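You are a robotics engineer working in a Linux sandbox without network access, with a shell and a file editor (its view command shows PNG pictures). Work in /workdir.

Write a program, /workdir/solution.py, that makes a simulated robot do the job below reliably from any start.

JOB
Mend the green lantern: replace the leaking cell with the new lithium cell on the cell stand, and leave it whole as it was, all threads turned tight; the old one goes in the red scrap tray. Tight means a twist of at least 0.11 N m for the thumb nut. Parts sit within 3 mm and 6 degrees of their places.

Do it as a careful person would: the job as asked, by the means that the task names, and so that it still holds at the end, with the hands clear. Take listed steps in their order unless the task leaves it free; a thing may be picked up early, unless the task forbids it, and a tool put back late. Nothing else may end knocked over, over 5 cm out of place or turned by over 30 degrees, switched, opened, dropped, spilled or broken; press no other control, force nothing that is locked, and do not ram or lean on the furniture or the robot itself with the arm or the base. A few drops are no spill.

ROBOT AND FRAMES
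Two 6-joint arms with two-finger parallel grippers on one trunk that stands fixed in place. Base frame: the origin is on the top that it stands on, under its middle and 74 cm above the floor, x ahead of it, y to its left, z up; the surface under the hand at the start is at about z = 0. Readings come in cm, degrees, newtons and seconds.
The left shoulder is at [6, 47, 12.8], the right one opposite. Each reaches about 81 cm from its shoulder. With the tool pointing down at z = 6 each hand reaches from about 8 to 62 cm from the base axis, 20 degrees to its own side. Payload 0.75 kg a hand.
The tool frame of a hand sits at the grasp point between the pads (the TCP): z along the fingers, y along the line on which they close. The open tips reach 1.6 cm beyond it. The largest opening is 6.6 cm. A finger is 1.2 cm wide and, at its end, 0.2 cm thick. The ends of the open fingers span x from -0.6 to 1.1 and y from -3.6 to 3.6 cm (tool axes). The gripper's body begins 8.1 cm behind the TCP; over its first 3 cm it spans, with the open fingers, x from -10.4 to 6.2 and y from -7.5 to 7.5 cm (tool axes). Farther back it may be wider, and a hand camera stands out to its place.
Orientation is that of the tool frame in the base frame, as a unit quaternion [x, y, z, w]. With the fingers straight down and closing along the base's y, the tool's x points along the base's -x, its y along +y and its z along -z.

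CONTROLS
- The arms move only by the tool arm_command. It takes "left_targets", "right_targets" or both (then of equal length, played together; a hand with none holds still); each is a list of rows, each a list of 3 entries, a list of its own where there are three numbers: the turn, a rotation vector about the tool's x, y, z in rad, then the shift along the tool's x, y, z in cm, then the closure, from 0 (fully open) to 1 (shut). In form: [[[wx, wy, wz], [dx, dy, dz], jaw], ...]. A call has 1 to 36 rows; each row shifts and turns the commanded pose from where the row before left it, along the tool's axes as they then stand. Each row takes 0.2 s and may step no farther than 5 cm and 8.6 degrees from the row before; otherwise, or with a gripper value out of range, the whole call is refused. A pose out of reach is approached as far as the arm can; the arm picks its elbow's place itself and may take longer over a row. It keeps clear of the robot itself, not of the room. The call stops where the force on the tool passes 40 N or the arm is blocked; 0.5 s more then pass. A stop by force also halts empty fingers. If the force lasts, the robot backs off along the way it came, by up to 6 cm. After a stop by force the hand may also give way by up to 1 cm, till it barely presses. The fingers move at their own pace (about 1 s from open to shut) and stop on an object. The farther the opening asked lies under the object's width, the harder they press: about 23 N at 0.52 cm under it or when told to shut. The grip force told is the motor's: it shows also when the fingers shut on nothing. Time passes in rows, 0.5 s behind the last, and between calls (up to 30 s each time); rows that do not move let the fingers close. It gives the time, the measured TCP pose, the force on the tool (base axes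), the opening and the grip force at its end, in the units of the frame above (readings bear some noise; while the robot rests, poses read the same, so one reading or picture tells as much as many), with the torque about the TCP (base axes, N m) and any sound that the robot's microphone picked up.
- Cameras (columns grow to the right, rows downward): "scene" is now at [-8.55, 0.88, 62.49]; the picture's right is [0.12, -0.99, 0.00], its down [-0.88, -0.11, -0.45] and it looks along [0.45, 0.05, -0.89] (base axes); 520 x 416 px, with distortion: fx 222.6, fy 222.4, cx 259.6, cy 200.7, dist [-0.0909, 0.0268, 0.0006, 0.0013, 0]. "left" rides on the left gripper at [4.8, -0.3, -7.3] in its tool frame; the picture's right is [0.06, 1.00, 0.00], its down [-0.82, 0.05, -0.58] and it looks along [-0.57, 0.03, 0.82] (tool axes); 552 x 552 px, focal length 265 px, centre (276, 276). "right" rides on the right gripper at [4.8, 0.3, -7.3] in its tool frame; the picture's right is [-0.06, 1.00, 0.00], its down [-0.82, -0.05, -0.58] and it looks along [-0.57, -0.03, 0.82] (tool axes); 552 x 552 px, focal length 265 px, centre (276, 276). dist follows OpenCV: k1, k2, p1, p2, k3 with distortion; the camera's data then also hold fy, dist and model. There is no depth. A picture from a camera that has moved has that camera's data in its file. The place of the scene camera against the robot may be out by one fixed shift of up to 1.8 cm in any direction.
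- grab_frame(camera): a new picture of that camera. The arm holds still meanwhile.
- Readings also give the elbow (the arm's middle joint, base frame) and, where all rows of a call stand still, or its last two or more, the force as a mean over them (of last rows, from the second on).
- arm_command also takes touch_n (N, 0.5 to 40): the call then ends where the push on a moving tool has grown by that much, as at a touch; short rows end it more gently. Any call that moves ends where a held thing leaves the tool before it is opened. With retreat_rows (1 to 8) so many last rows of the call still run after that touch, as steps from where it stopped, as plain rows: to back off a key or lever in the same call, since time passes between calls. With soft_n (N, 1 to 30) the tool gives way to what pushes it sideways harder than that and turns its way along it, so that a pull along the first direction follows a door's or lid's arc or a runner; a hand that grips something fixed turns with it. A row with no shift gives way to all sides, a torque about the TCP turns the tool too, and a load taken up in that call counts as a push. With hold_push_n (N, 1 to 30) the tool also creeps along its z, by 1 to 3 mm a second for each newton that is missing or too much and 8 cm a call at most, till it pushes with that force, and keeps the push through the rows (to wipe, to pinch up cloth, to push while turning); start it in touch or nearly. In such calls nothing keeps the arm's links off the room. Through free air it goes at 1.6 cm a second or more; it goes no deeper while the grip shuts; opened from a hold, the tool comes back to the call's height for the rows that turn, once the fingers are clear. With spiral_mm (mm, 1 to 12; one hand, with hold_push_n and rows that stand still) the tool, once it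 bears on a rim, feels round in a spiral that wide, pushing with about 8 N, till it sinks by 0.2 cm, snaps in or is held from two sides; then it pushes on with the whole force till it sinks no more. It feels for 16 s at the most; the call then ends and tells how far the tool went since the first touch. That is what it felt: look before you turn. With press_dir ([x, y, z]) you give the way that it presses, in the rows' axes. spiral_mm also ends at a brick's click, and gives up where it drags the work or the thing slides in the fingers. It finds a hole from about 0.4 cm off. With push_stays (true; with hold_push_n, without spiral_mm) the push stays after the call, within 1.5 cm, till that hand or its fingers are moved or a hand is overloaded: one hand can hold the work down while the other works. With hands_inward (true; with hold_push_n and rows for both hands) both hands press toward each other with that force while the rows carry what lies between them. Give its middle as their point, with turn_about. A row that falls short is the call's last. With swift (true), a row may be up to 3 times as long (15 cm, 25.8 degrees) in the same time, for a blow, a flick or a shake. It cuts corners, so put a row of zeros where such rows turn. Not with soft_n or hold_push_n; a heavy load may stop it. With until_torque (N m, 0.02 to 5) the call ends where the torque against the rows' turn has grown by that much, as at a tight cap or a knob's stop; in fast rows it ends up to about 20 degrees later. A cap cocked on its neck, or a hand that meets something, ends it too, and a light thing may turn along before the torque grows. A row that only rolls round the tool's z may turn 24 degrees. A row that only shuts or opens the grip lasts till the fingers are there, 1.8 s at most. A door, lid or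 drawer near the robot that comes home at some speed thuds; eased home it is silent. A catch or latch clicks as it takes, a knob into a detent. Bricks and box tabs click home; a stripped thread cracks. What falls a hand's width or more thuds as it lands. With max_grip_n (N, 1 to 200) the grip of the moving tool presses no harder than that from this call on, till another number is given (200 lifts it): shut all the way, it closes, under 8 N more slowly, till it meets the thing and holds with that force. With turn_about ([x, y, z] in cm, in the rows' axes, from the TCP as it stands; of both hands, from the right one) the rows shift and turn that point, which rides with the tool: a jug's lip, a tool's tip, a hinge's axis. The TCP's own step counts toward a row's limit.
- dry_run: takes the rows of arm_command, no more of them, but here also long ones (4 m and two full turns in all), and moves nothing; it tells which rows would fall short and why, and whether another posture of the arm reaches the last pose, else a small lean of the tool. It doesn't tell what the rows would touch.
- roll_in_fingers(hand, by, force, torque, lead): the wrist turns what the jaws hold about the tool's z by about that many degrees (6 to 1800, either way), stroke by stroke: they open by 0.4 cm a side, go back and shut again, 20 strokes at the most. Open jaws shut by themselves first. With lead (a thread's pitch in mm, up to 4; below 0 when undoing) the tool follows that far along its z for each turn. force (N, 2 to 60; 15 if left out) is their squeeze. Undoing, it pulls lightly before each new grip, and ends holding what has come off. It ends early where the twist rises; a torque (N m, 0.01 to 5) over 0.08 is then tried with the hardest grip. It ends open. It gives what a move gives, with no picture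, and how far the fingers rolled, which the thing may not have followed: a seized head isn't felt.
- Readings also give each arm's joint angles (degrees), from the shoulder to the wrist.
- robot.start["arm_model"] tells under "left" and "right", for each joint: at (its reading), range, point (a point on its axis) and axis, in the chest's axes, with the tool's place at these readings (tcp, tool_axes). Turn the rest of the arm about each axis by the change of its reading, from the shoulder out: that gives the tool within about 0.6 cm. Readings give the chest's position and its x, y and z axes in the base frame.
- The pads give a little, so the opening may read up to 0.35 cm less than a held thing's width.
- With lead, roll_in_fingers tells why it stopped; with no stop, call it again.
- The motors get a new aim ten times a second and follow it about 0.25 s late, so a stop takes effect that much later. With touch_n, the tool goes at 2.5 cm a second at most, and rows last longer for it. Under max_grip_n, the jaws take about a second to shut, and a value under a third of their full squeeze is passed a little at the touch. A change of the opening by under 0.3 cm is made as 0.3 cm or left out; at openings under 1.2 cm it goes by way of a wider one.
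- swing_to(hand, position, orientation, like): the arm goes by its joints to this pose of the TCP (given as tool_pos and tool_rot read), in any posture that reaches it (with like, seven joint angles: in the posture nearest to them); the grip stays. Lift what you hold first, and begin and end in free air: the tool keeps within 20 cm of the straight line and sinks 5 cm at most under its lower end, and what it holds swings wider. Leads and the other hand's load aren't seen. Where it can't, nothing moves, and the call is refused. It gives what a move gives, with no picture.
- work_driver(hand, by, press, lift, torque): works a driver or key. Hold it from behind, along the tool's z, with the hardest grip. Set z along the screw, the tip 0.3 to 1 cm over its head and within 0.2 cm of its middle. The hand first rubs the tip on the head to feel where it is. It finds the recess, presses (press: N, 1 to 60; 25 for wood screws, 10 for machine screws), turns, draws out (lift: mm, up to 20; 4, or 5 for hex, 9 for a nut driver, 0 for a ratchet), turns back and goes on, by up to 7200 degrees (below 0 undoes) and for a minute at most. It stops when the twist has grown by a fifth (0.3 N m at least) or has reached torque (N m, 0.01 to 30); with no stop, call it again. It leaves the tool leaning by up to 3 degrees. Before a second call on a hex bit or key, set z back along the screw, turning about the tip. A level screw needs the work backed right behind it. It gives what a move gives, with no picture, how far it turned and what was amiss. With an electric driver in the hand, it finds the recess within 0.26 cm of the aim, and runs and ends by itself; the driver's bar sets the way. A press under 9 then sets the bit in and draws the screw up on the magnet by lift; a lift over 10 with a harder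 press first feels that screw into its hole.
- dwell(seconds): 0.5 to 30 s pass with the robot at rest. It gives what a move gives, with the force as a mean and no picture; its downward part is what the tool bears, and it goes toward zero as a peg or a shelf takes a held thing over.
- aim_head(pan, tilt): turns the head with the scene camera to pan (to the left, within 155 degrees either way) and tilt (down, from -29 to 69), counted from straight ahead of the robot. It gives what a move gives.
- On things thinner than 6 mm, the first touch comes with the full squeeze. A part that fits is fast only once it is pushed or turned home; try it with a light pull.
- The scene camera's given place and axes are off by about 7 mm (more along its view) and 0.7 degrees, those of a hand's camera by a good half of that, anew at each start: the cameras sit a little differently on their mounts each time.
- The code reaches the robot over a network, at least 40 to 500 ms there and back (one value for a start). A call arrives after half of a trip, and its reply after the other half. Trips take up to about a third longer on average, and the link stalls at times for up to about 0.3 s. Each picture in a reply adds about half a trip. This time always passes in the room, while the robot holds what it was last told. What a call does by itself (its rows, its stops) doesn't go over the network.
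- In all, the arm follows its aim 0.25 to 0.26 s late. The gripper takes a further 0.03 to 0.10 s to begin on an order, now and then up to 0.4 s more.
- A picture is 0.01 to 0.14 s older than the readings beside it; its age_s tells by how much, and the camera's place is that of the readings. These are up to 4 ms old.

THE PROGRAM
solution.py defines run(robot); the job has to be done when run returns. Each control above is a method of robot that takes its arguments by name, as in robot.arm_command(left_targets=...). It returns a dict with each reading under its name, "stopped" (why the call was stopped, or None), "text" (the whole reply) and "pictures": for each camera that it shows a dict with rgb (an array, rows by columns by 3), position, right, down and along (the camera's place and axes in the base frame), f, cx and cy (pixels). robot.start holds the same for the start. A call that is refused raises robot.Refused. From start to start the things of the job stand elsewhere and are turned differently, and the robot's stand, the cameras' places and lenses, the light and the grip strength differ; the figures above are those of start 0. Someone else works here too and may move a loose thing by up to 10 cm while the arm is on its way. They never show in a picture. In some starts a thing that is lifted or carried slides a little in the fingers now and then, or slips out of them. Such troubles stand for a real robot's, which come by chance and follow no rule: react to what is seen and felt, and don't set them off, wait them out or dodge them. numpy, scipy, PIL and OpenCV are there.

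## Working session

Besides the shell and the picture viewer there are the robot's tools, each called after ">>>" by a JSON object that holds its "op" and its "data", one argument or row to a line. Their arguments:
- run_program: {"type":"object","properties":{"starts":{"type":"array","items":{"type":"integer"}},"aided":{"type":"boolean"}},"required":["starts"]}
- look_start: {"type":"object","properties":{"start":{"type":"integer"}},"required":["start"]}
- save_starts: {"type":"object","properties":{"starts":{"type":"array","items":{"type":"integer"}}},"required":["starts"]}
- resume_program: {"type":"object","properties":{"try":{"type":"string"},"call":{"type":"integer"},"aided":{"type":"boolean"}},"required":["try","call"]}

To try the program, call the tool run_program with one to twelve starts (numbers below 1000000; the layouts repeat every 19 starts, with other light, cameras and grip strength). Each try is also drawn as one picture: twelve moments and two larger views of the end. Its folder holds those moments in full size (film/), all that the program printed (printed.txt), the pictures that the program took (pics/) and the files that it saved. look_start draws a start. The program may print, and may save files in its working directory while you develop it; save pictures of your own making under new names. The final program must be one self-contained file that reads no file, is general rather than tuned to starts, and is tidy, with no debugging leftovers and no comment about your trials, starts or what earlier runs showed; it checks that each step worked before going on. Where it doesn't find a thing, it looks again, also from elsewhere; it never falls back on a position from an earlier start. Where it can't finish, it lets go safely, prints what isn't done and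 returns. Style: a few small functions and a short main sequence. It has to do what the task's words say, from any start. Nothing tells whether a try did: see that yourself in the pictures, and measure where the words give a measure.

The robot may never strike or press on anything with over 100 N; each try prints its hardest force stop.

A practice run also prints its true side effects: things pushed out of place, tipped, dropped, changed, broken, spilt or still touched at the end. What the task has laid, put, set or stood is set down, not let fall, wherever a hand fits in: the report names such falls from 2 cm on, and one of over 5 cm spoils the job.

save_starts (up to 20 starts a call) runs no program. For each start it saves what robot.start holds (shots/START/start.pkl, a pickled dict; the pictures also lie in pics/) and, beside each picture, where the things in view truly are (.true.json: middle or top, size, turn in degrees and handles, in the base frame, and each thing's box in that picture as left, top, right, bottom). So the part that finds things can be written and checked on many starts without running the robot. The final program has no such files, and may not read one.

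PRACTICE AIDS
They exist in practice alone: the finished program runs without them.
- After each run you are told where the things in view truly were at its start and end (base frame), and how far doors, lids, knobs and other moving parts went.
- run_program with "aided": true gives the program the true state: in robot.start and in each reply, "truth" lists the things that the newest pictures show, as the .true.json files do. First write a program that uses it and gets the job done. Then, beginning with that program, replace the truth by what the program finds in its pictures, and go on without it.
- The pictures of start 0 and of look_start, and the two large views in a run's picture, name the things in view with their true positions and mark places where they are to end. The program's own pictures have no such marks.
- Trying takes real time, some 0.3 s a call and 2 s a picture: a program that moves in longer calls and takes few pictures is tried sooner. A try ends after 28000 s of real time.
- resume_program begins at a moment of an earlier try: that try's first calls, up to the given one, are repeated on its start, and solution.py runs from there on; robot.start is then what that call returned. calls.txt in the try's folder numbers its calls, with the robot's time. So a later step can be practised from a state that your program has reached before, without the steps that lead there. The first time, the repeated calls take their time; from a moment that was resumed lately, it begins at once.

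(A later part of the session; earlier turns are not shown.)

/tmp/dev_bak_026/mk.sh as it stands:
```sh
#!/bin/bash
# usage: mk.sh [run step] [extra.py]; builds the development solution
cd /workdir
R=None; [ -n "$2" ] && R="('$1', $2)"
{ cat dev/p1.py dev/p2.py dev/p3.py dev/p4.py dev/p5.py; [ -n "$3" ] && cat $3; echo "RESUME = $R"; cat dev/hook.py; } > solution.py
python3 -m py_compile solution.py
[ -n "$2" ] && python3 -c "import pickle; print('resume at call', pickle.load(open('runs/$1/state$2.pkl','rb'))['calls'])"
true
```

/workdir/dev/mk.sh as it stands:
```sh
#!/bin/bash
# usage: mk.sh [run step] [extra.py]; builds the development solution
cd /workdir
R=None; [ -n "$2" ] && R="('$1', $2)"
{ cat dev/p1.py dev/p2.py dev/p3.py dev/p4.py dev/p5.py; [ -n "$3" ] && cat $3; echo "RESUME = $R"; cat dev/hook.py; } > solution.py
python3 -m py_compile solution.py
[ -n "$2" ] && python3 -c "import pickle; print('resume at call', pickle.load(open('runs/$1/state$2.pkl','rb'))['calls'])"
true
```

```bash
cd /workdir && dev/mk.sh && wc -l dev/p*.py solution.py && cat dev/p1.py dev/p2.py
```

```text
   163 dev/p1.py
   167 dev/p2.py
   243 dev/p3.py
   223 dev/p4.py
   430 dev/p5.py
    19 dev/pecks.py
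    13 dev/plot.py
  1312 solution.py
  2570 total
"""Swaps the leaking cell of the lantern.

The thumb nut comes off, the cover is lifted off the rod with all that stands on it, the cells
are changed, and all goes back in reverse. Things are found by colour, then measured by fitting
their edges in the hand cameras' pictures. Lengths are in cm; poses are 4 x 4 matrices.
"""
from collections import namedtuple
from contextlib import contextmanager
from functools import cached_property
from itertools import product

import cv2
import numpy as np
from numpy.linalg import inv, norm
from scipy.linalg import block_diag
from scipy.spatial.transform import Rotation


class Trouble(Exception):
    """A step has not worked."""


# ---------------------------------------------------------------- poses

def frame(position=(0, 0, 0), axes=np.eye(3)):
    T = np.eye(4)
    T[:3, :3], T[:3, 3] = axes, position
    return T


def turn(axis, degrees):
    return Rotation.from_euler(axis, degrees, degrees=True).as_matrix()


def upright(position, yaw=0.0):
    return frame(position, turn('z', yaw))


def pointing(position, yaw, pitch=0.0):
    """A tool pose with the fingers down, or pitched forward, and the camera behind them."""
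    return frame(position, turn('z', yaw) @ turn('y', -pitch) @ np.diag([-1.0, 1.0, -1.0]))


def nudge(x):
    return frame(x[:3], Rotation.from_rotvec(x[3:]).as_matrix())


def twist(T):
    return np.r_[T[:3, 3], Rotation.from_matrix(T[:3, :3]).as_rotvec()]


def apply(T, points):
    return np.asarray(points, float) @ T[:3, :3].T + T[:3, 3]


def up(T, rise):
    return frame([0, 0, rise]) @ T


def heading(T):
    return np.degrees(np.arctan2(-T[0, 1], T[1, 1]))


def lean(T):
    return np.degrees(np.arccos(np.clip(T[2, 2], -1, 1)))


def apart(A, B):
    return norm(A[:2, 3] - B[:2, 3])


def wrap(angle, period=360):
    return (angle + period / 2) % period - period / 2


def unit(v):
    return v / (norm(v, axis=-1, keepdims=True) + 1e-12)


# ---------------------------------------------------------------- shapes

# An upright prism with half sizes hx, hy and corner radius r. A mouth is just the rim of a hole;
# the flanks of a glossy solid mirror what is round them, and count for less.
Solid = namedtuple('Solid', 'hx hy r z0 z1 x mouth glossy', defaults=(0.0, False, False))


def drum(diameter, z0, z1, **kind):
    return Solid(diameter / 2, diameter / 2, diameter / 2, z0, z1, **kind)


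def mouth(diameter, z):
    return drum(diameter, z, z, mouth=True)


def shifted(shape, z, x=0.0):
    return [s._replace(z0=s.z0 + z, z1=s.z1 + z, x=s.x + x) for s in shape]


COVER_SEAT, NUT_SEAT, CELL_SEAT = 4.2, 14.0, 0.5
SOCKET_X, SOCKET_TOP, ROD_TOP = 2.12, 4.8, 15.2
THREAD, PITCH = 0.6, 0.1
NUT = [drum(3.0, 0, 1.6), mouth(0.66, 1.6)]
OLD_CELL = [drum(1.77, 0, 6.45, glossy=True), mouth(0.76, 6.6)]
NEW_CELL = [drum(1.8, 0, 4.85, glossy=True), drum(1.72, 4.85, 6.45, glossy=True)]
COVER = [Solid(4.2, 2.8, 0.4, 0, 3.4)]
GLOBE = [drum(5.4, 3.4, 8.4)]
HOOD = [drum(5.8, 8.4, 9.8), mouth(0.72, 9.8)]
STACK = COVER + [drum(4.5, 3.4, 4.4), drum(2.2, 4.4, 7.7)] + HOOD
BASE = [Solid(4.2, 2.8, 0.35, 0, COVER_SEAT), Solid(3.82, 2.42, 0.33, COVER_SEAT, SOCKET_TOP),
        drum(0.56, SOCKET_TOP, ROD_TOP)]
TRAY, TRAY_FLOOR = [Solid(7.5, 5.5, 0.8, 0, 2.7)], 0.4


def rim(solid, step):
    """Points round a solid's cross-section, and their outward normals."""
    a, b = solid.hx - solid.r, solid.hy - solid.r
    corners = np.array([[a, b], [-a, b], [-a, -b], [a, -b]])
    centres, angles = [], []
    for k, corner in enumerate(corners):
        side = corners[(k + 1) % 4] - corner
        n, m = max(4, int(solid.r * np.pi / 2 / step)), int(norm(side) / step)
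        centres += [corner] * n + [corner + side * (i + 0.5) / m for i in range(m)]
        angles += list(k + (np.arange(n) + 0.5) / n) + [k + 1] * m
    angles = np.array(angles) * np.pi / 2
    normals = np.c_[np.cos(angles), np.sin(angles)]
    return np.array(centres) + solid.r * normals + [solid.x, 0], normals


def contour(shape, eye, step):
    """Points and tangents of a shape's rims, and of its flanks as an eye sees them."""
    points, tangents = [], []
    for solid in shape:
        p, n = rim(solid, step)
        for z in {solid.z0, solid.z1}:
            points.append(np.c_[p, np.full(len(p), z)])
            tangents.append(np.c_[-n[:, 1], n[:, 0], np.zeros(len(p))])
        facing = ((eye[:2] - p) * n).sum(1)
        z = np.arange(solid.z0 + step / 2, solid.z1, step * (5 if solid.glossy else 1))
        for i in np.flatnonzero(facing * np.roll(facing, -1) < 0):
            pair = [i, (i + 1) % len(p)]
            share = np.abs(facing[pair[::-1]]) / np.abs(facing[pair]).sum()
            flank = share @ (p - solid.r * n)[pair] + solid.r * unit(share @ n[pair])
            points.append(np.c_[np.tile(flank, (len(z), 1)), z])
            tangents.append(np.tile([0, 0, 1.0], (len(z), 1)))
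    return np.vstack(points), np.vstack(tangents)


def hidden(points, eye, shape, grow):
    """Which points a slightly grown or shrunk shape hides from an eye."""
    behind = np.zeros(len(points), bool)
    rays = eye - points + 1e-9
    for s in shape:
        if s.mouth:
            continue
        a = (np.array([s.x - s.hx, -s.hy, s.z0]) - grow - points) / rays
        b = (np.array([s.x + s.hx, s.hy, s.z1]) + grow - points) / rays
        enter, leave = np.minimum(a, b).max(1).clip(0, 1), np.maximum(a, b).min(1).clip(0, 1)
        t = enter[:, None] + np.outer(leave - enter, np.linspace(0, 1, 9))
        out = np.abs(points[:, None, :2] + t[..., None] * rays[:, None, :2] - [s.x, 0]) - [s.hx - s.r, s.hy - s.r]
        behind |= (leave > enter) & (norm(out.clip(0), axis=2).min(1) < s.r + grow)
    return behind


# ---------------------------------------------------------------- pictures

# Corners of a finger in the tool frame, y counted from its inner face.
FINGER_EDGE = np.array([[1.602, 1.819, -2.13], [0.896, 0.163, 1.47], [0.896, 0.008, 1.47],
                        [-0.088, 0.008, 1.47], [-1.929, 0.516, -3.63]])
FINGER_MASK = np.array([[1.6, 1.82, -2], [0.9, 0.16, 1.6], [0.9, 0, 1.6], [-0.09, 0, 1.6],
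                        [-2.9, 0.6, -6.2], [-2.9, 0.6, -9], [2, 9, -9], [3, 4.95, -5]])
GRID, POLE_FOOT = 0.5, 10
TABLE = np.stack(np.meshgrid(np.arange(5, 56, GRID), np.arange(-50, 50, GRID), [0], indexing='ij'), -1)[:, :, 0]

Fit = namedtuple('Fit', 'pose quality information')


class View:
    """A picture without distortion, and the pose of the camera that took it."""

    def __init__(self, picture, pose):
        self.rgb, self.f, self.pose = picture['rgb'], picture['f'], pose
        self.centre = np.array([picture['cx'], picture['cy']]) - 0.5
        if 'dist' in picture:
            K = np.array([[self.f, 0, self.centre[0]], [0, self.f, self.centre[1]], [0, 0, 1]])
            self.rgb = cv2.undistort(self.rgb, K, np.array(picture['dist'], float))
        self.tone = cv2.GaussianBlur(np.log(self.rgb.astype(np.float32) + 20), (0, 0), 0.7)
        self.gx, self.gy = (cv2.Sobel(self.tone, -1, i, 1 - i, ksize=1) / 2 for i in (1, 0))
        self.clear = np.pad(np.ones(np.array(self.rgb.shape[:2]) - 6, np.uint8), 3)

    def blank(self, corners):
        outline = [self.pixels(corners).round().astype(np.int32)]
        cv2.fillPoly(self.clear, outline, 0)
        cv2.polylines(self.clear, outline, True, 0, 5)

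    def pixels(self, points):
        p = apply(inv(self.pose), points)
        return p[..., :2] / p[..., 2:].clip(0.5) * self.f + self.centre

    def sample(self, image, pixels):
        i = np.round(pixels).astype(int).clip(0, np.array(self.clear.shape[::-1]) - 1)
        return image[i[..., 1], i[..., 0]]

    def across(self, pixels, normals, offsets):
        """Colour gradients across and along edges, at some offsets to their sides."""
        at = (pixels[:, None] + offsets[:, None] * normals[:, None]).astype(np.float32)
        gx, gy = (cv2.remap(g, at, None, cv2.INTER_CUBIC) for g in (self.gx, self.gy))
        nx, ny = normals[:, None, :1], normals[:, None, 1:]
        return gx * nx + gy * ny, gx * ny - gy * nx, self.sample(self.clear, at)

    @cached_property
    def edge_maps(self):
        """Blurred edge strength at half size, for each of eight directions."""
        maps = []
        for a in np.arange(8) * np.pi / 8:
            across = norm(self.gx * np.cos(a) + self.gy * np.sin(a), axis=2)
            along = norm(self.gx * np.sin(a) - self.gy * np.cos(a), axis=2)
            strength = np.tanh((across - 1.5 * along).clip(0) / 0.08).astype(np.float32) * self.clear
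            maps.append(cv2.GaussianBlur(cv2.dilate(strength, np.ones((3, 3))), (0, 0), 1.2)[::2, ::2])
        return np.array(maps)

    @cached_property
    def colours(self):
        """Masks of the colours that matter, judged against the table's own."""
        at = self.pixels(TABLE[10:80:2, 40:160:2])
        seen = self.sample(self.tone, at)[self.sample(self.clear, at) > 0]
        r, g, b = np.moveaxis(self.tone - np.median(seen, axis=0), 2, 0)
        masks = dict(green=(g - r > 0.3) & (g - b > 0.05) & (g < -0.25), blue=(b - r > 0.25) & (b - g > 0.08),
                     red=(r - g > 0.6) & (g - b < 0.3), brown=(r - b > 0.2) & (g < -0.4),
                     dark=(g < -0.8) & (abs(r - g) < 0.25), table=(abs(r - g) < 0.08) & (abs(g - b) < 0.1) & (g > -0.7))
        masks['other'] = ~(masks['green'] | masks['blue'] | masks['red'] | masks['dark'])
        return {name: mask & (self.clear > 0) for name, mask in masks.items()}

    def share(self, marks, places):
        """How many of a thing's colour marks show, were it to stand at some places."""
        toward = unit((self.pose[:3, 3] - places) * [1, 1, 0])
        beside = np.cross([0, 0, 1], toward)
        return np.mean([self.sample(self.colours[colour], self.pixels(places + a * toward + b * beside + [0, 0, z]))
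                        for colour, a, b, z in marks], axis=0)

    def spot(self, marks):
        """Where on the table a thing's colour marks fit best, and the share of them that do."""
        score = self.share(marks, TABLE)
        smooth = cv2.GaussianBlur(score, (0, 0), 1) * (norm(TABLE, axis=2) > POLE_FOOT)
        peak = TABLE.reshape(-1, 3)[smooth.argmax()]
        top = (norm(TABLE - peak, axis=2) < 4) & (smooth > smooth.max() - 0.03)
        return TABLE[top].mean(0), score[top].max()

    def edges(self, shape, pose, others, step=0.2):
        """Points and tangents of the edges of a shape that neither it nor other shapes hide."""
        eye = (inv(pose) @ self.pose)[:3, 3]
        points, tangents = contour(shape, eye, step)
        keep = ~hidden(points, eye, shape, -0.02)
        for other, at in others:
            keep &= ~hidden(apply(inv(at) @ pose, points), (inv(at) @ self.pose)[:3, 3], other, 0.03)
        return points[keep], tangents[keep]

    def trace(self, points, tangents, pose):
        pixels = self.pixels(apply(pose, points))
        along = unit(self.pixels(apply(pose, points + 0.01 * tangents)) - pixels)
        return pixels, np.c_[-along[:, 1], along[:, 0]]

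    def slide(self, shape, guess, others, sigma, reach, tries):
        """Scored poses: variations of a guess, each slid across the picture to its best match."""
        points, tangents = self.edges(shape, guess, others, 0.4 if shape[0].hx > 2 else 0.2)
        if len(points) < 10:
            return []
        h, eye, middle = reach // 2, self.pose[:3, 3], frame(points.mean(0))
        padded = np.pad(self.edge_maps, ((0, 0), (2 * h + 1,) * 2, (2 * h + 1,) * 2))
        windows = np.lib.stride_tricks.sliding_window_view(padded, (2 * h + 1,) * 2, (1, 2))
        aim, random, found = (guess @ middle)[:3, 3], np.random.default_rng(0), []
        for k in range(tries):
            pose = guess @ middle @ nudge(random.normal(size=6) * sigma * 0.6 * (k > 0))
            pose[:3, 3] = eye + unit(aim - eye) * norm(pose[:3, 3] - eye)
            pixels, normals = self.trace(points, tangents, pose @ inv(middle))
            way = np.round(np.arctan2(normals[:, 1], normals[:, 0]) / np.pi * 8).astype(int) % 8
            i = (np.round(pixels / 2).astype(int) + h + 1).clip(0, np.array(windows.shape[2:0:-1]) - 1)
            score = windows[way, i[:, 1], i[:, 0]].mean(0)
            shift = 2 * (np.array(np.unravel_index(score.argmax(), score.shape))[::-1] - h)
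            ray = self.pose[:3, :3] @ np.r_[(self.pixels(aim) + shift - self.centre) / self.f, 1]
            swing = Rotation.align_vectors([unit(ray)], [unit(aim - eye)])[0].as_matrix()
            found.append((score.max(), frame(eye, swing) @ frame(-eye) @ pose @ inv(middle), guess))
        return found

    def fit(self, shape, pose, guess, sigma, others):
        """Draws a pose onto the nearest edges, held near a guess by its standard deviations."""
        prior = np.diag(np.asarray(sigma, float) ** -2)
        for reach in (6, 4, 3, 2, 1.5, 1.5):
            points, tangents = self.edges(shape, pose, others)
            pixels, normals = self.trace(points, tangents, pose)
            keep = self.sample(self.clear, pixels) > 0
            if keep.sum() < 20:
                return Fit(pose, 0.0, prior)
            points, pixels, normals = points[keep], pixels[keep], normals[keep]
            offsets = np.arange(-reach, reach + 0.01, 0.25)
            across, along, clear = self.across(pixels, normals, offsets)
            miss, slope = crest((norm(across, axis=2) - 0.7 * norm(along, axis=2)).clip(0) * clear, offsets, 0.06)
            strength = np.tanh(slope / 0.04) ** 2
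            J = np.stack([((self.pixels(apply(pose @ nudge(e), points)) - pixels) * normals).sum(1) / 1e-4
                          for e in 1e-4 * np.eye(6)], 1)
            step, information = robust_step(J, miss, strength, reach, prior, twist(inv(guess) @ pose))
            pose = pose @ nudge(step)
        return Fit(pose, np.mean(strength * (abs(miss - J @ step) < 0.8)), information)

    def find(self, shape, guesses, sigma, others=(), reach=12, tries=12):
        """The best fit of a shape within some pixels of one of the guessed poses."""
        starts = [s for guess in guesses for s in self.slide(shape, guess, others, np.array(sigma), reach, tries)]
        starts.sort(key=lambda start: -start[0])
        fits = [self.fit(shape, pose, guess, sigma, others) for _, pose, guess in starts[:2 + reach // 15]]
        return max(fits, key=lambda fit: fit.quality, default=Fit(guesses[0], 0.0, None))


def crest(profiles, offsets, strong):
    """The place and height of each profile's best peak: a strong one, near the middle."""
    a, b, c = profiles[:, :-2], profiles[:, 1:-1], profiles[:, 2:]
    height = b * ((b >= c) & (b > a)).astype(float)
    place = offsets[1:-1] + (0.125 * (a - c) / np.minimum(a - 2 * b + c, -1e-9)).clip(-0.25, 0.25)
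    best = (np.tanh(height / strong) * np.exp(-0.5 * (offsets[1:-1] / offsets[-1]) ** 2)).argmax(1)
    return place[np.arange(len(best)), best], height[np.arange(len(best)), best]


def robust_step(J, miss, strength, reach, prior, offset):
    """A least-squares step that plays down stray edges."""
    step = np.zeros(6)
    for scale in reach / np.array([2, 3, 4, 4]):
        weight = strength / (1 + ((J @ step - miss) / scale) ** 2) / max(1.0, scale) ** 2
        information = J.T @ (J * weight[:, None]) + prior
        step = np.linalg.solve(information, J.T @ (weight * miss) - prior @ offset)
    return step, information
```

```bash
cd /workdir && cat dev/p3.py dev/p4.py
```

```text
# ---------------------------------------------------------------- arms

JOINTS = [0, 1, 3, 4, 5, 6]
REST = np.radians([60, 20, 70, 0, 90, 0])
PLAY = np.radians([0.12, 0.4, 0.35, 0.12, 0.2, 0.15])       # dead band of each joint
PLAY_PER_CM = np.radians([0, 0.013, 0, 0, 0, 0])            # its growth with the arm's lever
SAG_PER_CM = np.radians([0, -0.02, 0, 0, 0, 0])
MARGIN = np.radians([1, 1, 1, 1, 1, 5])                     # kept from the joints' limits
WIDEST, CLEAR_Z = 6.6, 16.5


class Arm:
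    """One arm: its kinematics with the joints' reading errors, and moves that allow for friction."""

    def __init__(self, robot, side):
        self.robot, self.side = robot, side
        model = robot.start['arm_model'][side]
        chest = frame(robot.start['chest position'], np.transpose(robot.start['chest axes']))
        self.zero, self.limits = np.radians(model['at'])[JOINTS], np.radians(model['range'])[JOINTS]
        self.pivots = apply(chest, model['point'])[JOINTS]
        self.axes = unit(np.array(model['axis'])[JOINTS] @ chest[:3, :3].T)
        self.home = chest @ frame(model['tcp'], Rotation.from_matrix(np.transpose(model['tool_axes'])).as_matrix())
        self.skews = np.cross(np.eye(3), self.axes[:, None])
        self.sign = 1 if side == 'left' else -1
        along = unit(np.array([-0.574, 0.035 * self.sign, 0.818]))
        down = unit(np.cross(along, [0.06 * self.sign, 0.998, 0]))
        self.mount = frame([4.8, -0.3 * self.sign, -7.3], np.c_[np.cross(down, along), down, along])
        self.errors = np.zeros(18)      # joint offsets, joint slopes, camera mount
        self.mount_doubt, self.sightings, self.landmarks = None, [], []
        self.read(robot.start)
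        self.aim, self.aim_doubt = self.q.copy(), 1.0       # the commanded pose cannot be read
        self.play, self.closure, self.load = PLAY.copy(), 0.0, None

    def chain(self, q):
        """The tool pose and its Jacobian at some joint angles."""
        R, t, pivots, axes = np.eye(3), np.zeros(3), [], []
        for K, axis, pivot, angle in zip(self.skews, self.axes, self.pivots, q - self.zero):
            pivots.append(R @ pivot + t)
            axes.append(R @ axis)
            R = R @ (np.eye(3) + np.sin(angle) * K + (1 - np.cos(angle)) * K @ K)
            t = pivots[-1] - R @ pivot
        T = frame(t, R) @ self.home
        return T, np.c_[np.cross(axes, T[:3, 3] - pivots), axes].T

    def corrected(self, q, errors=None):
        errors = self.errors if errors is None else errors
        return self.chain(q + errors[:6] + errors[6:12] * (q - REST))

    def camera(self, q, errors):
        return self.corrected(q, errors)[0] @ self.mount @ nudge(errors[12:18])

    @property
    def pose(self):
        return self.corrected(self.q)[0]

    @property
    def clear_height(self):
        return CLEAR_Z + max(3.0, self.load.held[2, 3] if self.load else 0)

    def span(self, place):
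        return norm(place[..., :2] - self.pivots[0, :2], axis=-1)

    def bearing(self, place):
        return np.degrees(np.arctan2(*(place[:2] - self.pivots[0, :2])[::-1]))

    def solve(self, T, near=None):
        """Joint readings that put the tool at a pose, or None."""
        q = near
        if near is None:
            q = REST.copy()
            q[0] = np.radians(self.bearing(T[:3, 3] - 20 * T[:3, 2])) * self.axes[0, 2]
            q[5] = twist(inv(self.corrected(q)[0]) @ T)[5] * (self.axes[5] @ self.home[:3, 2])
        for _ in range(40):
            at, J = self.corrected(q)
            miss = np.r_[T[:3, 3] - at[:3, 3], at[:3, :3] @ twist(inv(at) @ T)[3:]]
            if np.abs(miss * [1, 1, 1, 20, 20, 20]).max() < 1e-3:
                return wrap(q, 2 * np.pi) if near is None else q
            step = np.linalg.lstsq(J, miss, rcond=1e-6)[0]
            q = q + step / max(1, np.abs(step).max() / 0.3)
        return None

    def reaches(self, T):
        q = self.solve(T)
        return (q is not None and q[2] > 0.3 and q[4] > 0.2
                and np.all((q > self.limits[:, 0] + MARGIN) & (q < self.limits[:, 1] - MARGIN)))

    def within_reach(self, T):
        """The pose, drawn toward the shoulder as far as is needed."""
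        inward = unit((self.pivots[0] - T[:3, 3]) * [1, 1, 0])
        for shift in range(30):
            if self.reaches(frame(shift * inward) @ T):
                return frame(shift * inward) @ T
        raise Trouble('a place is out of reach')

    def read(self, reply):
        q = np.radians(reply[f'{self.side}_joint angles'])[JOINTS]
        T, J = self.chain(q)
        miss = reply[f'{self.side}_tool_pos'] - T[:3, 3]
        self.q = q + J[:3].T @ np.linalg.solve(J[:3] @ J[:3].T + 300 * np.eye(3), miss)
        self.opening, self.stopped = reply[f'{self.side}_grip_width'], reply.get('stopped')
        self.torque = np.array(reply[f'{self.side}_ft_torque'])

    def command(self, steps, **options):
        """Plays steps of the tool (shift, then turn) until they end or the robot stops them."""
        rows = [[list(map(float, step[3:])), list(map(float, step[:3])), self.closure] for step in steps]
        for i in range(0, len(rows), 36):
            self.read(self.robot.arm_command(**{f'{self.side}_targets': rows[i:i + 36]}, **options))
            if self.stopped:
                break
        if self.stopped or 'hold_push_n' in options:
            self.aim, self.aim_doubt = self.q.copy(), 1.0
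        if self.stopped and 'until_torque' not in options:
            raise Trouble(f'the {self.side} arm was stopped: {self.stopped}')

    def slack(self, q, way):
        """How far the joints' aims have to lead them, going some way."""
        T, J = self.chain(q)
        lever = np.abs(J[2] - 10 * np.cross(J[3:].T, T[:3, 2])[:, 2])
        return SAG_PER_CM * lever + (self.play + PLAY_PER_CM * lever) * way

    def move(self, T, speed=12.0, free=True):
        """Goes to a pose in a straight line; a free move also teaches the friction model."""
        goal, start = self.solve(T), self.pose[:3, 3]
        if goal is None:
            raise Trouble('a place is out of reach')
        swing = np.degrees(norm(goal - self.q)) / min(25, 4 * speed)
        t = np.linspace(0, 1, int(2.7 + max(norm(T[:3, 3] - start) / speed, swing) / 0.2))
        t, path = t * t * (3 - 2 * t), [self.q]
        for share in t[1:]:
            between = self.q + share * (goal - self.q)
            q = self.solve(frame(start + share * (T[:3, 3] - start), self.corrected(between)[0][:3, :3]), between)
            path.append(between if q is None else q)
        way = np.clip(np.diff(path, axis=0) / np.diff(t)[:, None] / np.radians(0.06), -1, 1)
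        aims = [q + self.slack(q, w) for q, w in zip(path, np.r_[way[:1], way])]
        aims += [aims[-1], aims[-1], goal + self.slack(goal, 0)]
        poses = [self.chain(q)[0] for q in [self.aim] + aims]
        steps = [twist(inv(a) @ b) for a, b in zip(poses, poses[1:])]
        parts = [int(max(norm(step[:3]) / 4.9, norm(step[3:]) / 0.148)) + 1 for step in steps]
        self.aim = aims[-1]
        self.command([step / n for step, n in zip(steps, parts) for _ in range(n)])
        if free:
            miss = np.clip((goal - self.q) * np.abs(way[-1]), -0.03, 0.03)
            self.aim = self.aim - (0.4 + 0.5 * self.aim_doubt) * miss
            self.play = np.clip(self.play + 0.1 * (1 - self.aim_doubt) * miss * way[-1], 0, 2 * PLAY)
            self.aim_doubt /= 3

    def settle(self, T, tolerance=0.1, speed=5.0):
        """Repeats a move until the tool rests within a tolerance of the pose."""
        for tries in range(8):
            self.move(T, speed)
            miss = T[:3, 3] - self.pose[:3, 3]
            if norm(miss * [1, 1, 0.5]) < tolerance:
                return
            if tries and norm(miss) > 0.55:
                self.aim_doubt = 1.0
                raise Trouble(f'something is in the way of the {self.side} hand')

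    def travel(self, T):
        """Goes to a pose by way of a height at which the hand and its load clear everything."""
        here, goal = self.pose, self.solve(T)
        if goal is None or apart(here, T) > 1.5 or abs(goal - self.q)[5] > 0.2 or lean(inv(here) @ T) > 10:
            for end in (here, T):
                if end[2, 3] < self.clear_height - 0.5:
                    self.move(self.within_reach(up(end, self.clear_height - end[2, 3])), 8.0)
        self.move(T, 8.0)

    def roll(self, degrees, step=22.0, **options):
        """Turns the tool about its own axis, clockwise seen from behind."""
        n = int(abs(degrees) / step) + 1
        self.aim[5] += np.radians(degrees) * np.sign(self.axes[5] @ self.home[:3, 2])
        self.command([np.r_[np.zeros(5), np.radians(degrees) / n]] * n, **options)

    def grip(self, opening):
        self.closure = float(np.clip(1 - opening / WIDEST, 0, 1))
        self.command([np.zeros(6)])

    def look(self, mask=True):
        self.read(self.robot.dwell(seconds=0.5))
        picture = self.robot.grab_frame(camera=self.side)['pictures'][self.side]
        view = View(picture, self.camera(self.q, self.errors))
        for side in (1, -1) if mask else ():
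            view.blank(apply(self.pose, (FINGER_MASK + [0, self.opening / 2, 0]) * [1, side, 1]))
        return view

    def stow(self):
        """Takes the hand up and out of the scene camera's way."""
        self.travel(pointing(self.pivots[0] * [1, 1, 0] + [26, 0, 25], -20 * self.sign))

    def align_camera(self):
        """Finds how the camera sits on the hand from the outline of the fingers."""
        shots = []
        for opening in (2.6, WIDEST):
            self.grip(opening)
            shots.append((self.look(mask=False), *finger_outline(self.opening)))
        prior, x = np.diag(np.r_[[0.35] * 3, [0.007] * 3] ** -2.0), np.zeros(6)
        for reach in (35, 20, 10, 4, 2, 2):
            rows = []
            for view, points, tangents in shots:
                tool = view.pose @ inv(nudge(x)) @ inv(self.mount)
                pixels, normals = view.trace(points, tangents, tool)
                offsets = np.arange(-reach, reach + 0.01, 0.25)
                miss, slope = crest(view.across(pixels, normals, offsets)[0].mean(2), offsets, 0.5)
                J = [((view.pixels(apply(view.pose @ inv(self.mount @ nudge(x + e)), points)) - pixels) * normals).sum(1)
                     for e in 1e-4 * np.eye(6)]
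                rows.append(np.c_[np.transpose(J) / 1e-4, miss, slope > 0.15])
            rows = np.vstack(rows)
            step, information = robust_step(rows[:, :6], rows[:, 6], rows[:, 7], reach, prior, x)
            x = x + step
        self.mount, self.mount_doubt = self.mount @ nudge(x), inv(information)

    def learn(self, fit):
        """Adds a sighting of the newest landmark, solves for the arm's errors and gives its pose."""
        doubt = 4 * inv(fit.information) + np.diag([0.03, 0.03, 0.03, 0.001, 0.001, 0.002]) ** 2
        self.sightings.append((self.q, inv(fit.pose) @ self.camera(self.q, self.errors),
                               np.linalg.cholesky(inv(doubt)).T, len(self.landmarks) - 1))

        def misses(x):
            marks = [upright([a, b, 0], yaw) for a, b, yaw in x[18:].reshape(-1, 3)]
            return np.concatenate([weight @ twist(seen @ inv(self.camera(q, x)) @ marks[k])
                                   for q, seen, weight, k in self.sightings])

        prior = inv(block_diag(np.diag(np.radians([1, 1, 1, 4, 3, 5] + [0.8] * 6) ** 2), self.mount_doubt,
                               np.diag([5.0, 5.0, 30.0] * len(self.landmarks)) ** 2))
        x, expected = np.r_[self.errors, np.ravel(self.landmarks)], np.r_[np.zeros(18), np.ravel(self.landmarks)]
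        for _ in range(3):
            miss = misses(x)
            J = np.transpose([(misses(x + e) - miss) / 1e-5 for e in 1e-5 * np.eye(len(x))])
            x = x - np.linalg.solve(J.T @ J + prior, J.T @ miss + prior @ (x - expected))
        self.errors, self.landmarks = x[:18], list(x[18:].reshape(-1, 3))
        return upright([x[-3], x[-2], 0], x[-1])


def finger_outline(opening):
    """Points and tangents on the edges that both fingers show against the table."""
    points, tangents = [], []
    for side in (1, -1):
        corners = (FINGER_EDGE + [0, opening / 2, 0]) * [1, side, 1]
        for i, first, last, n in ((0, 0.25, 0.95, 16), (2, 0.15, 0.85, 8), (3, 0.03, 0.95, 24)):
            points.append(corners[i] + np.outer(np.linspace(first, last, n), corners[i + 1] - corners[i]))
            tangents.append(np.tile(side * unit(corners[i + 1] - corners[i]), (n, 1)))
    return np.vstack(points), np.vstack(tangents)


# ---------------------------------------------------------------- things on the table

def ring(colour, radius, z, n=8):
    return [(colour, radius * np.cos(a), radius * np.sin(a), z) for a in np.arange(n) * 2 * np.pi / n]


def pairs(colour, toward, beside, z):
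    return [(colour, toward, beside, z), (colour, toward, -beside, z)]


# Colour marks: (colour, cm toward the camera, cm to the side, height).
STACK_MARKS = (pairs('green', 1.5, 1.6, 9.8) + pairs('green', 0, 2.2, 9.8) + pairs('dark', 2.8, 1.5, 0.4)
               + pairs('other', 0, 4.5, 9.8) + [('green', 2.2, 0, 9.8), ('other', -4.5, 0, 9.8)])
LANTERN_MARKS = [(c, a, b, z + COVER_SEAT) for c, a, b, z in STACK_MARKS] + pairs('green', 2.8, 0.8, 0.4)
BASE_MARKS = pairs('green', 2.6, 1.2, 0.5) + pairs('green', 2.6, 1.2, 3) + ring('green', 2.7, 4.2) + ring('other', 6.5, 2, 6)
NUT_MARKS = ring('dark', 0.9, 1.6, 6) + pairs('dark', 1.2, 0.5, 0.6) + ring('other', 2.8, 0.8, 6)
NEW_MARKS = sum((pairs('blue', 0.9, 0.3, z) for z in (0.6, 1.7, 2.8, 3.9)), pairs('other', 0, 1.8, 1.5) + pairs('other', 0, 1.8, 4))
OLD_MARKS = ring('brown', 0.65, 6.47, 6) + pairs('table', 0, 1.8, 6.4)
TRAY_MARKS = ring('red', 2, 1) + ring('red', 4.5, 1.5) + ring('red', 6.5, 2, 16)

PAD = np.array([0.25, 0, 0.9])      # the middle of the grip in the tool frame
HAND = np.array([[(-10.4, -7.5, -24), (6.2, 7.5, -8.1)], [(3, -2.5, -9), (6.5, 2.5, -6)],
                 [(-3, -7, -8.1), (3, 7, -2)], [(-1.5, -4, -2), (1.6, 4, 1.6)]])
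POLE = [drum(7, 0, 45)]
GOOD_FIT, SURE_FIT, WORK_SPAN = 0.5, 0.75, 47.5


class Thing:
    """A thing that stands on the table, has a seat (x, z) on the lantern, or is held."""

    def __init__(self, name, shape, marks, width=0.0, grip=0.0, seat=None):
        self.name, self.shape, self.marks = name, shape, marks
        self.width, self.grip, self.seat = width, grip, seat
        self.pose = self.held = None
        self.proud = 0.0        # how much higher than its place it was last seen
        self.top = max(s.z1 for s in shape)
        self.round = shape[0].hx == shape[0].hy

    @property
    def place(self):
        return self.pose[:3, 3]


class Bench:
    """What is known of the table, and the ways of looking at it."""

    def __init__(self, robot):
        self.robot = robot
        self.arms = [Arm(robot, 'left'), Arm(robot, 'right')]
        self.lantern = Thing('lantern', BASE, LANTERN_MARKS, 5.8, 13.3)
        self.nut = Thing('thumb nut', NUT, NUT_MARKS, 3.0, 1.35, (0, NUT_SEAT))
        self.stack = Thing('cover', STACK, STACK_MARKS, 5.6, 2.6, (0, COVER_SEAT))
        self.old = Thing('leaking cell', OLD_CELL, OLD_MARKS, 1.8, 6.0, (SOCKET_X, CELL_SEAT))
        self.kept = Thing('sound cell', NEW_CELL, NEW_MARKS, 1.8, 6.0, (-SOCKET_X, CELL_SEAT))
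        self.new = Thing('new cell', NEW_CELL, NEW_MARKS, 1.8, 5.7)
        self.tray = Thing('tray', TRAY, TRAY_MARKS)
        self.things = [self.lantern, self.nut, self.stack, self.old, self.kept, self.new, self.tray]
        self.arm = self.home = self.overview = None
        self.scene_shift = np.zeros(3)

    def parts(self, thing):
        return [thing] + [t for t in self.things if t.seat and thing is self.lantern]

    def outline(self, thing):
        """A thing's shape, with all that sits on it."""
        return thing.shape + [s for t in self.parts(thing)[1:] for s in shifted(t.shape, t.seat[1], t.seat[0])]

    def others(self, thing):
        for arm in self.arms:
            if arm.load:
                self.note(arm.load, arm.pose @ arm.load.held)
        return [(t.shape, t.pose) for t in self.things if t.pose is not None and t not in self.parts(thing)]

    def note(self, thing, pose):
        thing.pose = pose
        for part in self.parts(thing)[1:]:
            part.pose = pose @ frame([part.seat[0], 0, part.seat[1]])

    def nearest_arm(self, place):
        return min(self.arms, key=lambda arm: arm.span(place))

    def survey(self, pan=0):
        """Takes a picture of the whole table, with the hands out of the way."""
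        for arm in self.arms:
            arm.stow()
        self.robot.aim_head(pan=pan, tilt=56)
        picture = self.robot.grab_frame(camera='scene')['pictures']['scene']
        axes = np.transpose([picture['right'], picture['down'], picture['along']])
        self.overview = View(picture, frame(picture['position'] + self.scene_shift, axes))

    def spot(self, view, thing):
        """A rough pose from the thing's colours, or None."""
        marks = BASE_MARKS if thing is self.lantern and not self.stack.seat else thing.marks
        place, score = view.spot(marks)
        return upright(place, 0 if thing.pose is None else heading(thing.pose)) if score > 0.7 else None

    def search(self, thing):
        """Looks for a thing all over the table."""
        for pan in (0, 20, -20):
            self.survey(pan)
            pose = self.spot(self.overview, thing)
            if pose is not None:
                return self.note(thing, pose)
        raise Trouble(f'the {thing.name} is nowhere to be seen')

    def fit(self, view, thing, guess, tilt=0.005, wide=False):
        yaws = range(-80, 100, 20) if wide and not thing.round else [0]
        rough = 0.15 + 20 * tilt if wide else 0.15
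        sigma = [1.5 if wide else 0.4] * 2 + [rough, tilt, tilt, 0.01 if thing.round else 0.15]
        return view.find(self.outline(thing), [guess @ upright([0, 0, 0], yaw) for yaw in yaws], sigma,
                         self.others(thing), 50 if wide else 14)

    def recognise(self, view, thing, tilt=0.005):
        """The fit of a thing where it was, or else wherever its colours show it."""
        fit = self.fit(view, thing, thing.pose, tilt)
        if fit.quality < SURE_FIT:
            guesses = [g for g in (thing.pose, self.spot(view, thing)) if g is not None]
            fit = max([fit] + [self.fit(view, thing, g, tilt, True) for g in guesses], key=lambda f: f.quality)
        return fit

    def measure(self, view, thing):
        """Notes the pose of a standing thing; tells whether the picture shows it."""
        if thing.seat and not self.measure(view, self.lantern):
            return False
        fit = self.fit(view, thing, thing.pose) if thing.seat else self.recognise(view, thing)
        if fit.quality > GOOD_FIT:
            x, y, z = apply(fit.pose, [0, 0, thing.grip])
            self.note(thing, upright([x, y, thing.seat[1] if thing.seat else 0], heading(fit.pose)))
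            thing.proud = z - thing.grip - thing.place[2]
        return fit.quality > GOOD_FIT

    def locate(self, arm, thing, yaw=None):
        """Goes over a thing and measures it; if it is not there, looks from elsewhere."""
        for tries in range(7):
            was = thing.pose
            way = arm.bearing(thing.place) + [0, 40, -40][tries % 3] if yaw is None or tries else yaw
            pitch = np.clip(2 * (arm.span(thing.place) - 52), 0, 25)
            arm.travel(arm.within_reach(pointing([*thing.place[:2], arm.clear_height], way, pitch)))
            if self.measure(arm.look(), thing):
                if apart(was, thing.pose) < 3:
                    return
            elif tries % 3 == 1:
                self.search(self.lantern if thing.seat else thing)
        raise Trouble(f'the {thing.name} cannot be made out')

    def calibrate(self, arm, thing):
        """Learns the errors of an arm's readings from several views of a standing thing."""
        for other in self.arms:
            other.stow()
        if arm.mount_doubt is None:
            arm.align_camera()
        good = 0
        for side, pitch, back, z in 2 * [(0, 0, 5, 24), (-70, 0, 5, 23), (-70, 25, 6, 20), (-20, -12, 1, 21),
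                                         (0, 28, 10, 20), (20, 0, 2, 20), (70, 25, 6, 20), (70, -5, 4, 23)]:
            yaw = arm.bearing(thing.place) + side
            tool = arm.within_reach(pointing(thing.place * [1, 1, 0] + turn('z', yaw) @ [-back, 0, z], yaw, pitch))
            arm.travel(tool)
            fit = self.recognise(arm.look(), thing, 0.06 if len(arm.sightings) < 5 else 0.02)
            if fit.quality < GOOD_FIT:
                continue
            if not good or (good > 3 and apart(fit.pose, thing.pose) > 1):
                arm.landmarks.append([*fit.pose[:2, 3], heading(fit.pose)])
            self.note(thing, arm.learn(fit))
            good += 1
            if good == 8:
                return
        self.search(thing)
        raise Trouble(f'the {arm.side} hand does not see the {thing.name} well')

    def pinpoint(self, arm, point):
        """Measures the lantern from three sides, to place one of its points exactly."""
        self.locate(arm, self.lantern)
        above, weights, places, yaws = apply(self.lantern.pose, point), [], [], []
        for side in (-100, 0, 100):
            arm.travel(pointing([*above[:2], 19], arm.bearing(above) + side))
            view = arm.look()
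            fit = self.fit(view, self.lantern, self.lantern.pose)
            places.append(apply(fit.pose, point))
            if fit.quality < GOOD_FIT or norm(places[-1] - above) > 0.6:
                raise Trouble('the lantern has moved')
            ray = unit(places[-1] - view.pose[:3, 3])
            weights.append(np.eye(3) - 0.9 * np.outer(ray, ray))
            yaws.append(wrap(heading(fit.pose) - heading(self.lantern.pose)))
        place = np.linalg.solve(sum(weights), sum(w @ p for w, p in zip(weights, places)))
        self.note(self.lantern, upright([*place[:2], point[2]], heading(self.lantern.pose) + np.mean(yaws)) @ frame(-np.array(point)))

    def clutter(self, ignore=None):
        """For each point of the table, how far the nearest thing is."""
        view = self.overview
        free = view.sample(view.colours['table'], view.pixels(TABLE))
        if ignore:
            eye = view.pose[:3, 3] - ignore.place
            free |= hidden(TABLE.reshape(-1, 3) - ignore.place, eye, [drum(13, -1, 7), drum(9, 7, 17)], 0).reshape(free.shape)
        free = cv2.medianBlur(free.astype(np.uint8), 3)
        return GRID * cv2.distanceTransform(np.pad(free, 1), cv2.DIST_L2, 5)[1:-1, 1:-1]

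    def free_place(self, thing, near, spans):
        """A clear place for a thing, close to a point and within some arms' spans."""
        self.survey()
        radius = thing.shape[0].hx + 3.5
        margins = [self.clutter(thing if thing is self.lantern else None) - radius,
                   norm(TABLE, axis=2) - 16, 42 - TABLE[..., 0]]
        for arm, span in spans:
            margins += [span - arm.span(TABLE), arm.span(TABLE) - 26]
        for other in self.things:
            if other is not thing and other.pose is not None and not other.seat:
                gap = 14 if other.top > 8 else radius + other.shape[0].hy
                margins.append(norm((TABLE - other.place)[..., :2], axis=2) - gap)
        score = np.min(margins, axis=0).clip(None, 0) - 0.03 * norm((TABLE - near)[..., :2], axis=2)
        return TABLE.reshape(-1, 3)[score.argmax()]

    def roomiest(self, arm, thing, tools):
        """The first of some tool poses that is in reach and leaves room round the hand, or None."""
        points = np.vstack([apply(pose, np.c_[p, np.full(len(p), z)]) for shape, pose in self.others(thing) + [(POLE, np.eye(4))]
                            for s in shape for p in [rim(s, 1.0)[0]] for z in np.arange(s.z1, s.z0, -2)])

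        def room(tool):
            p = apply(inv(tool), points)[:, None]
            return min(1.5, np.maximum(HAND[:, 0] - p, p - HAND[:, 1]).max(2).min())

        return max((T for T in tools if arm.reaches(T) and arm.reaches(up(T, 4))), key=room, default=None)
```

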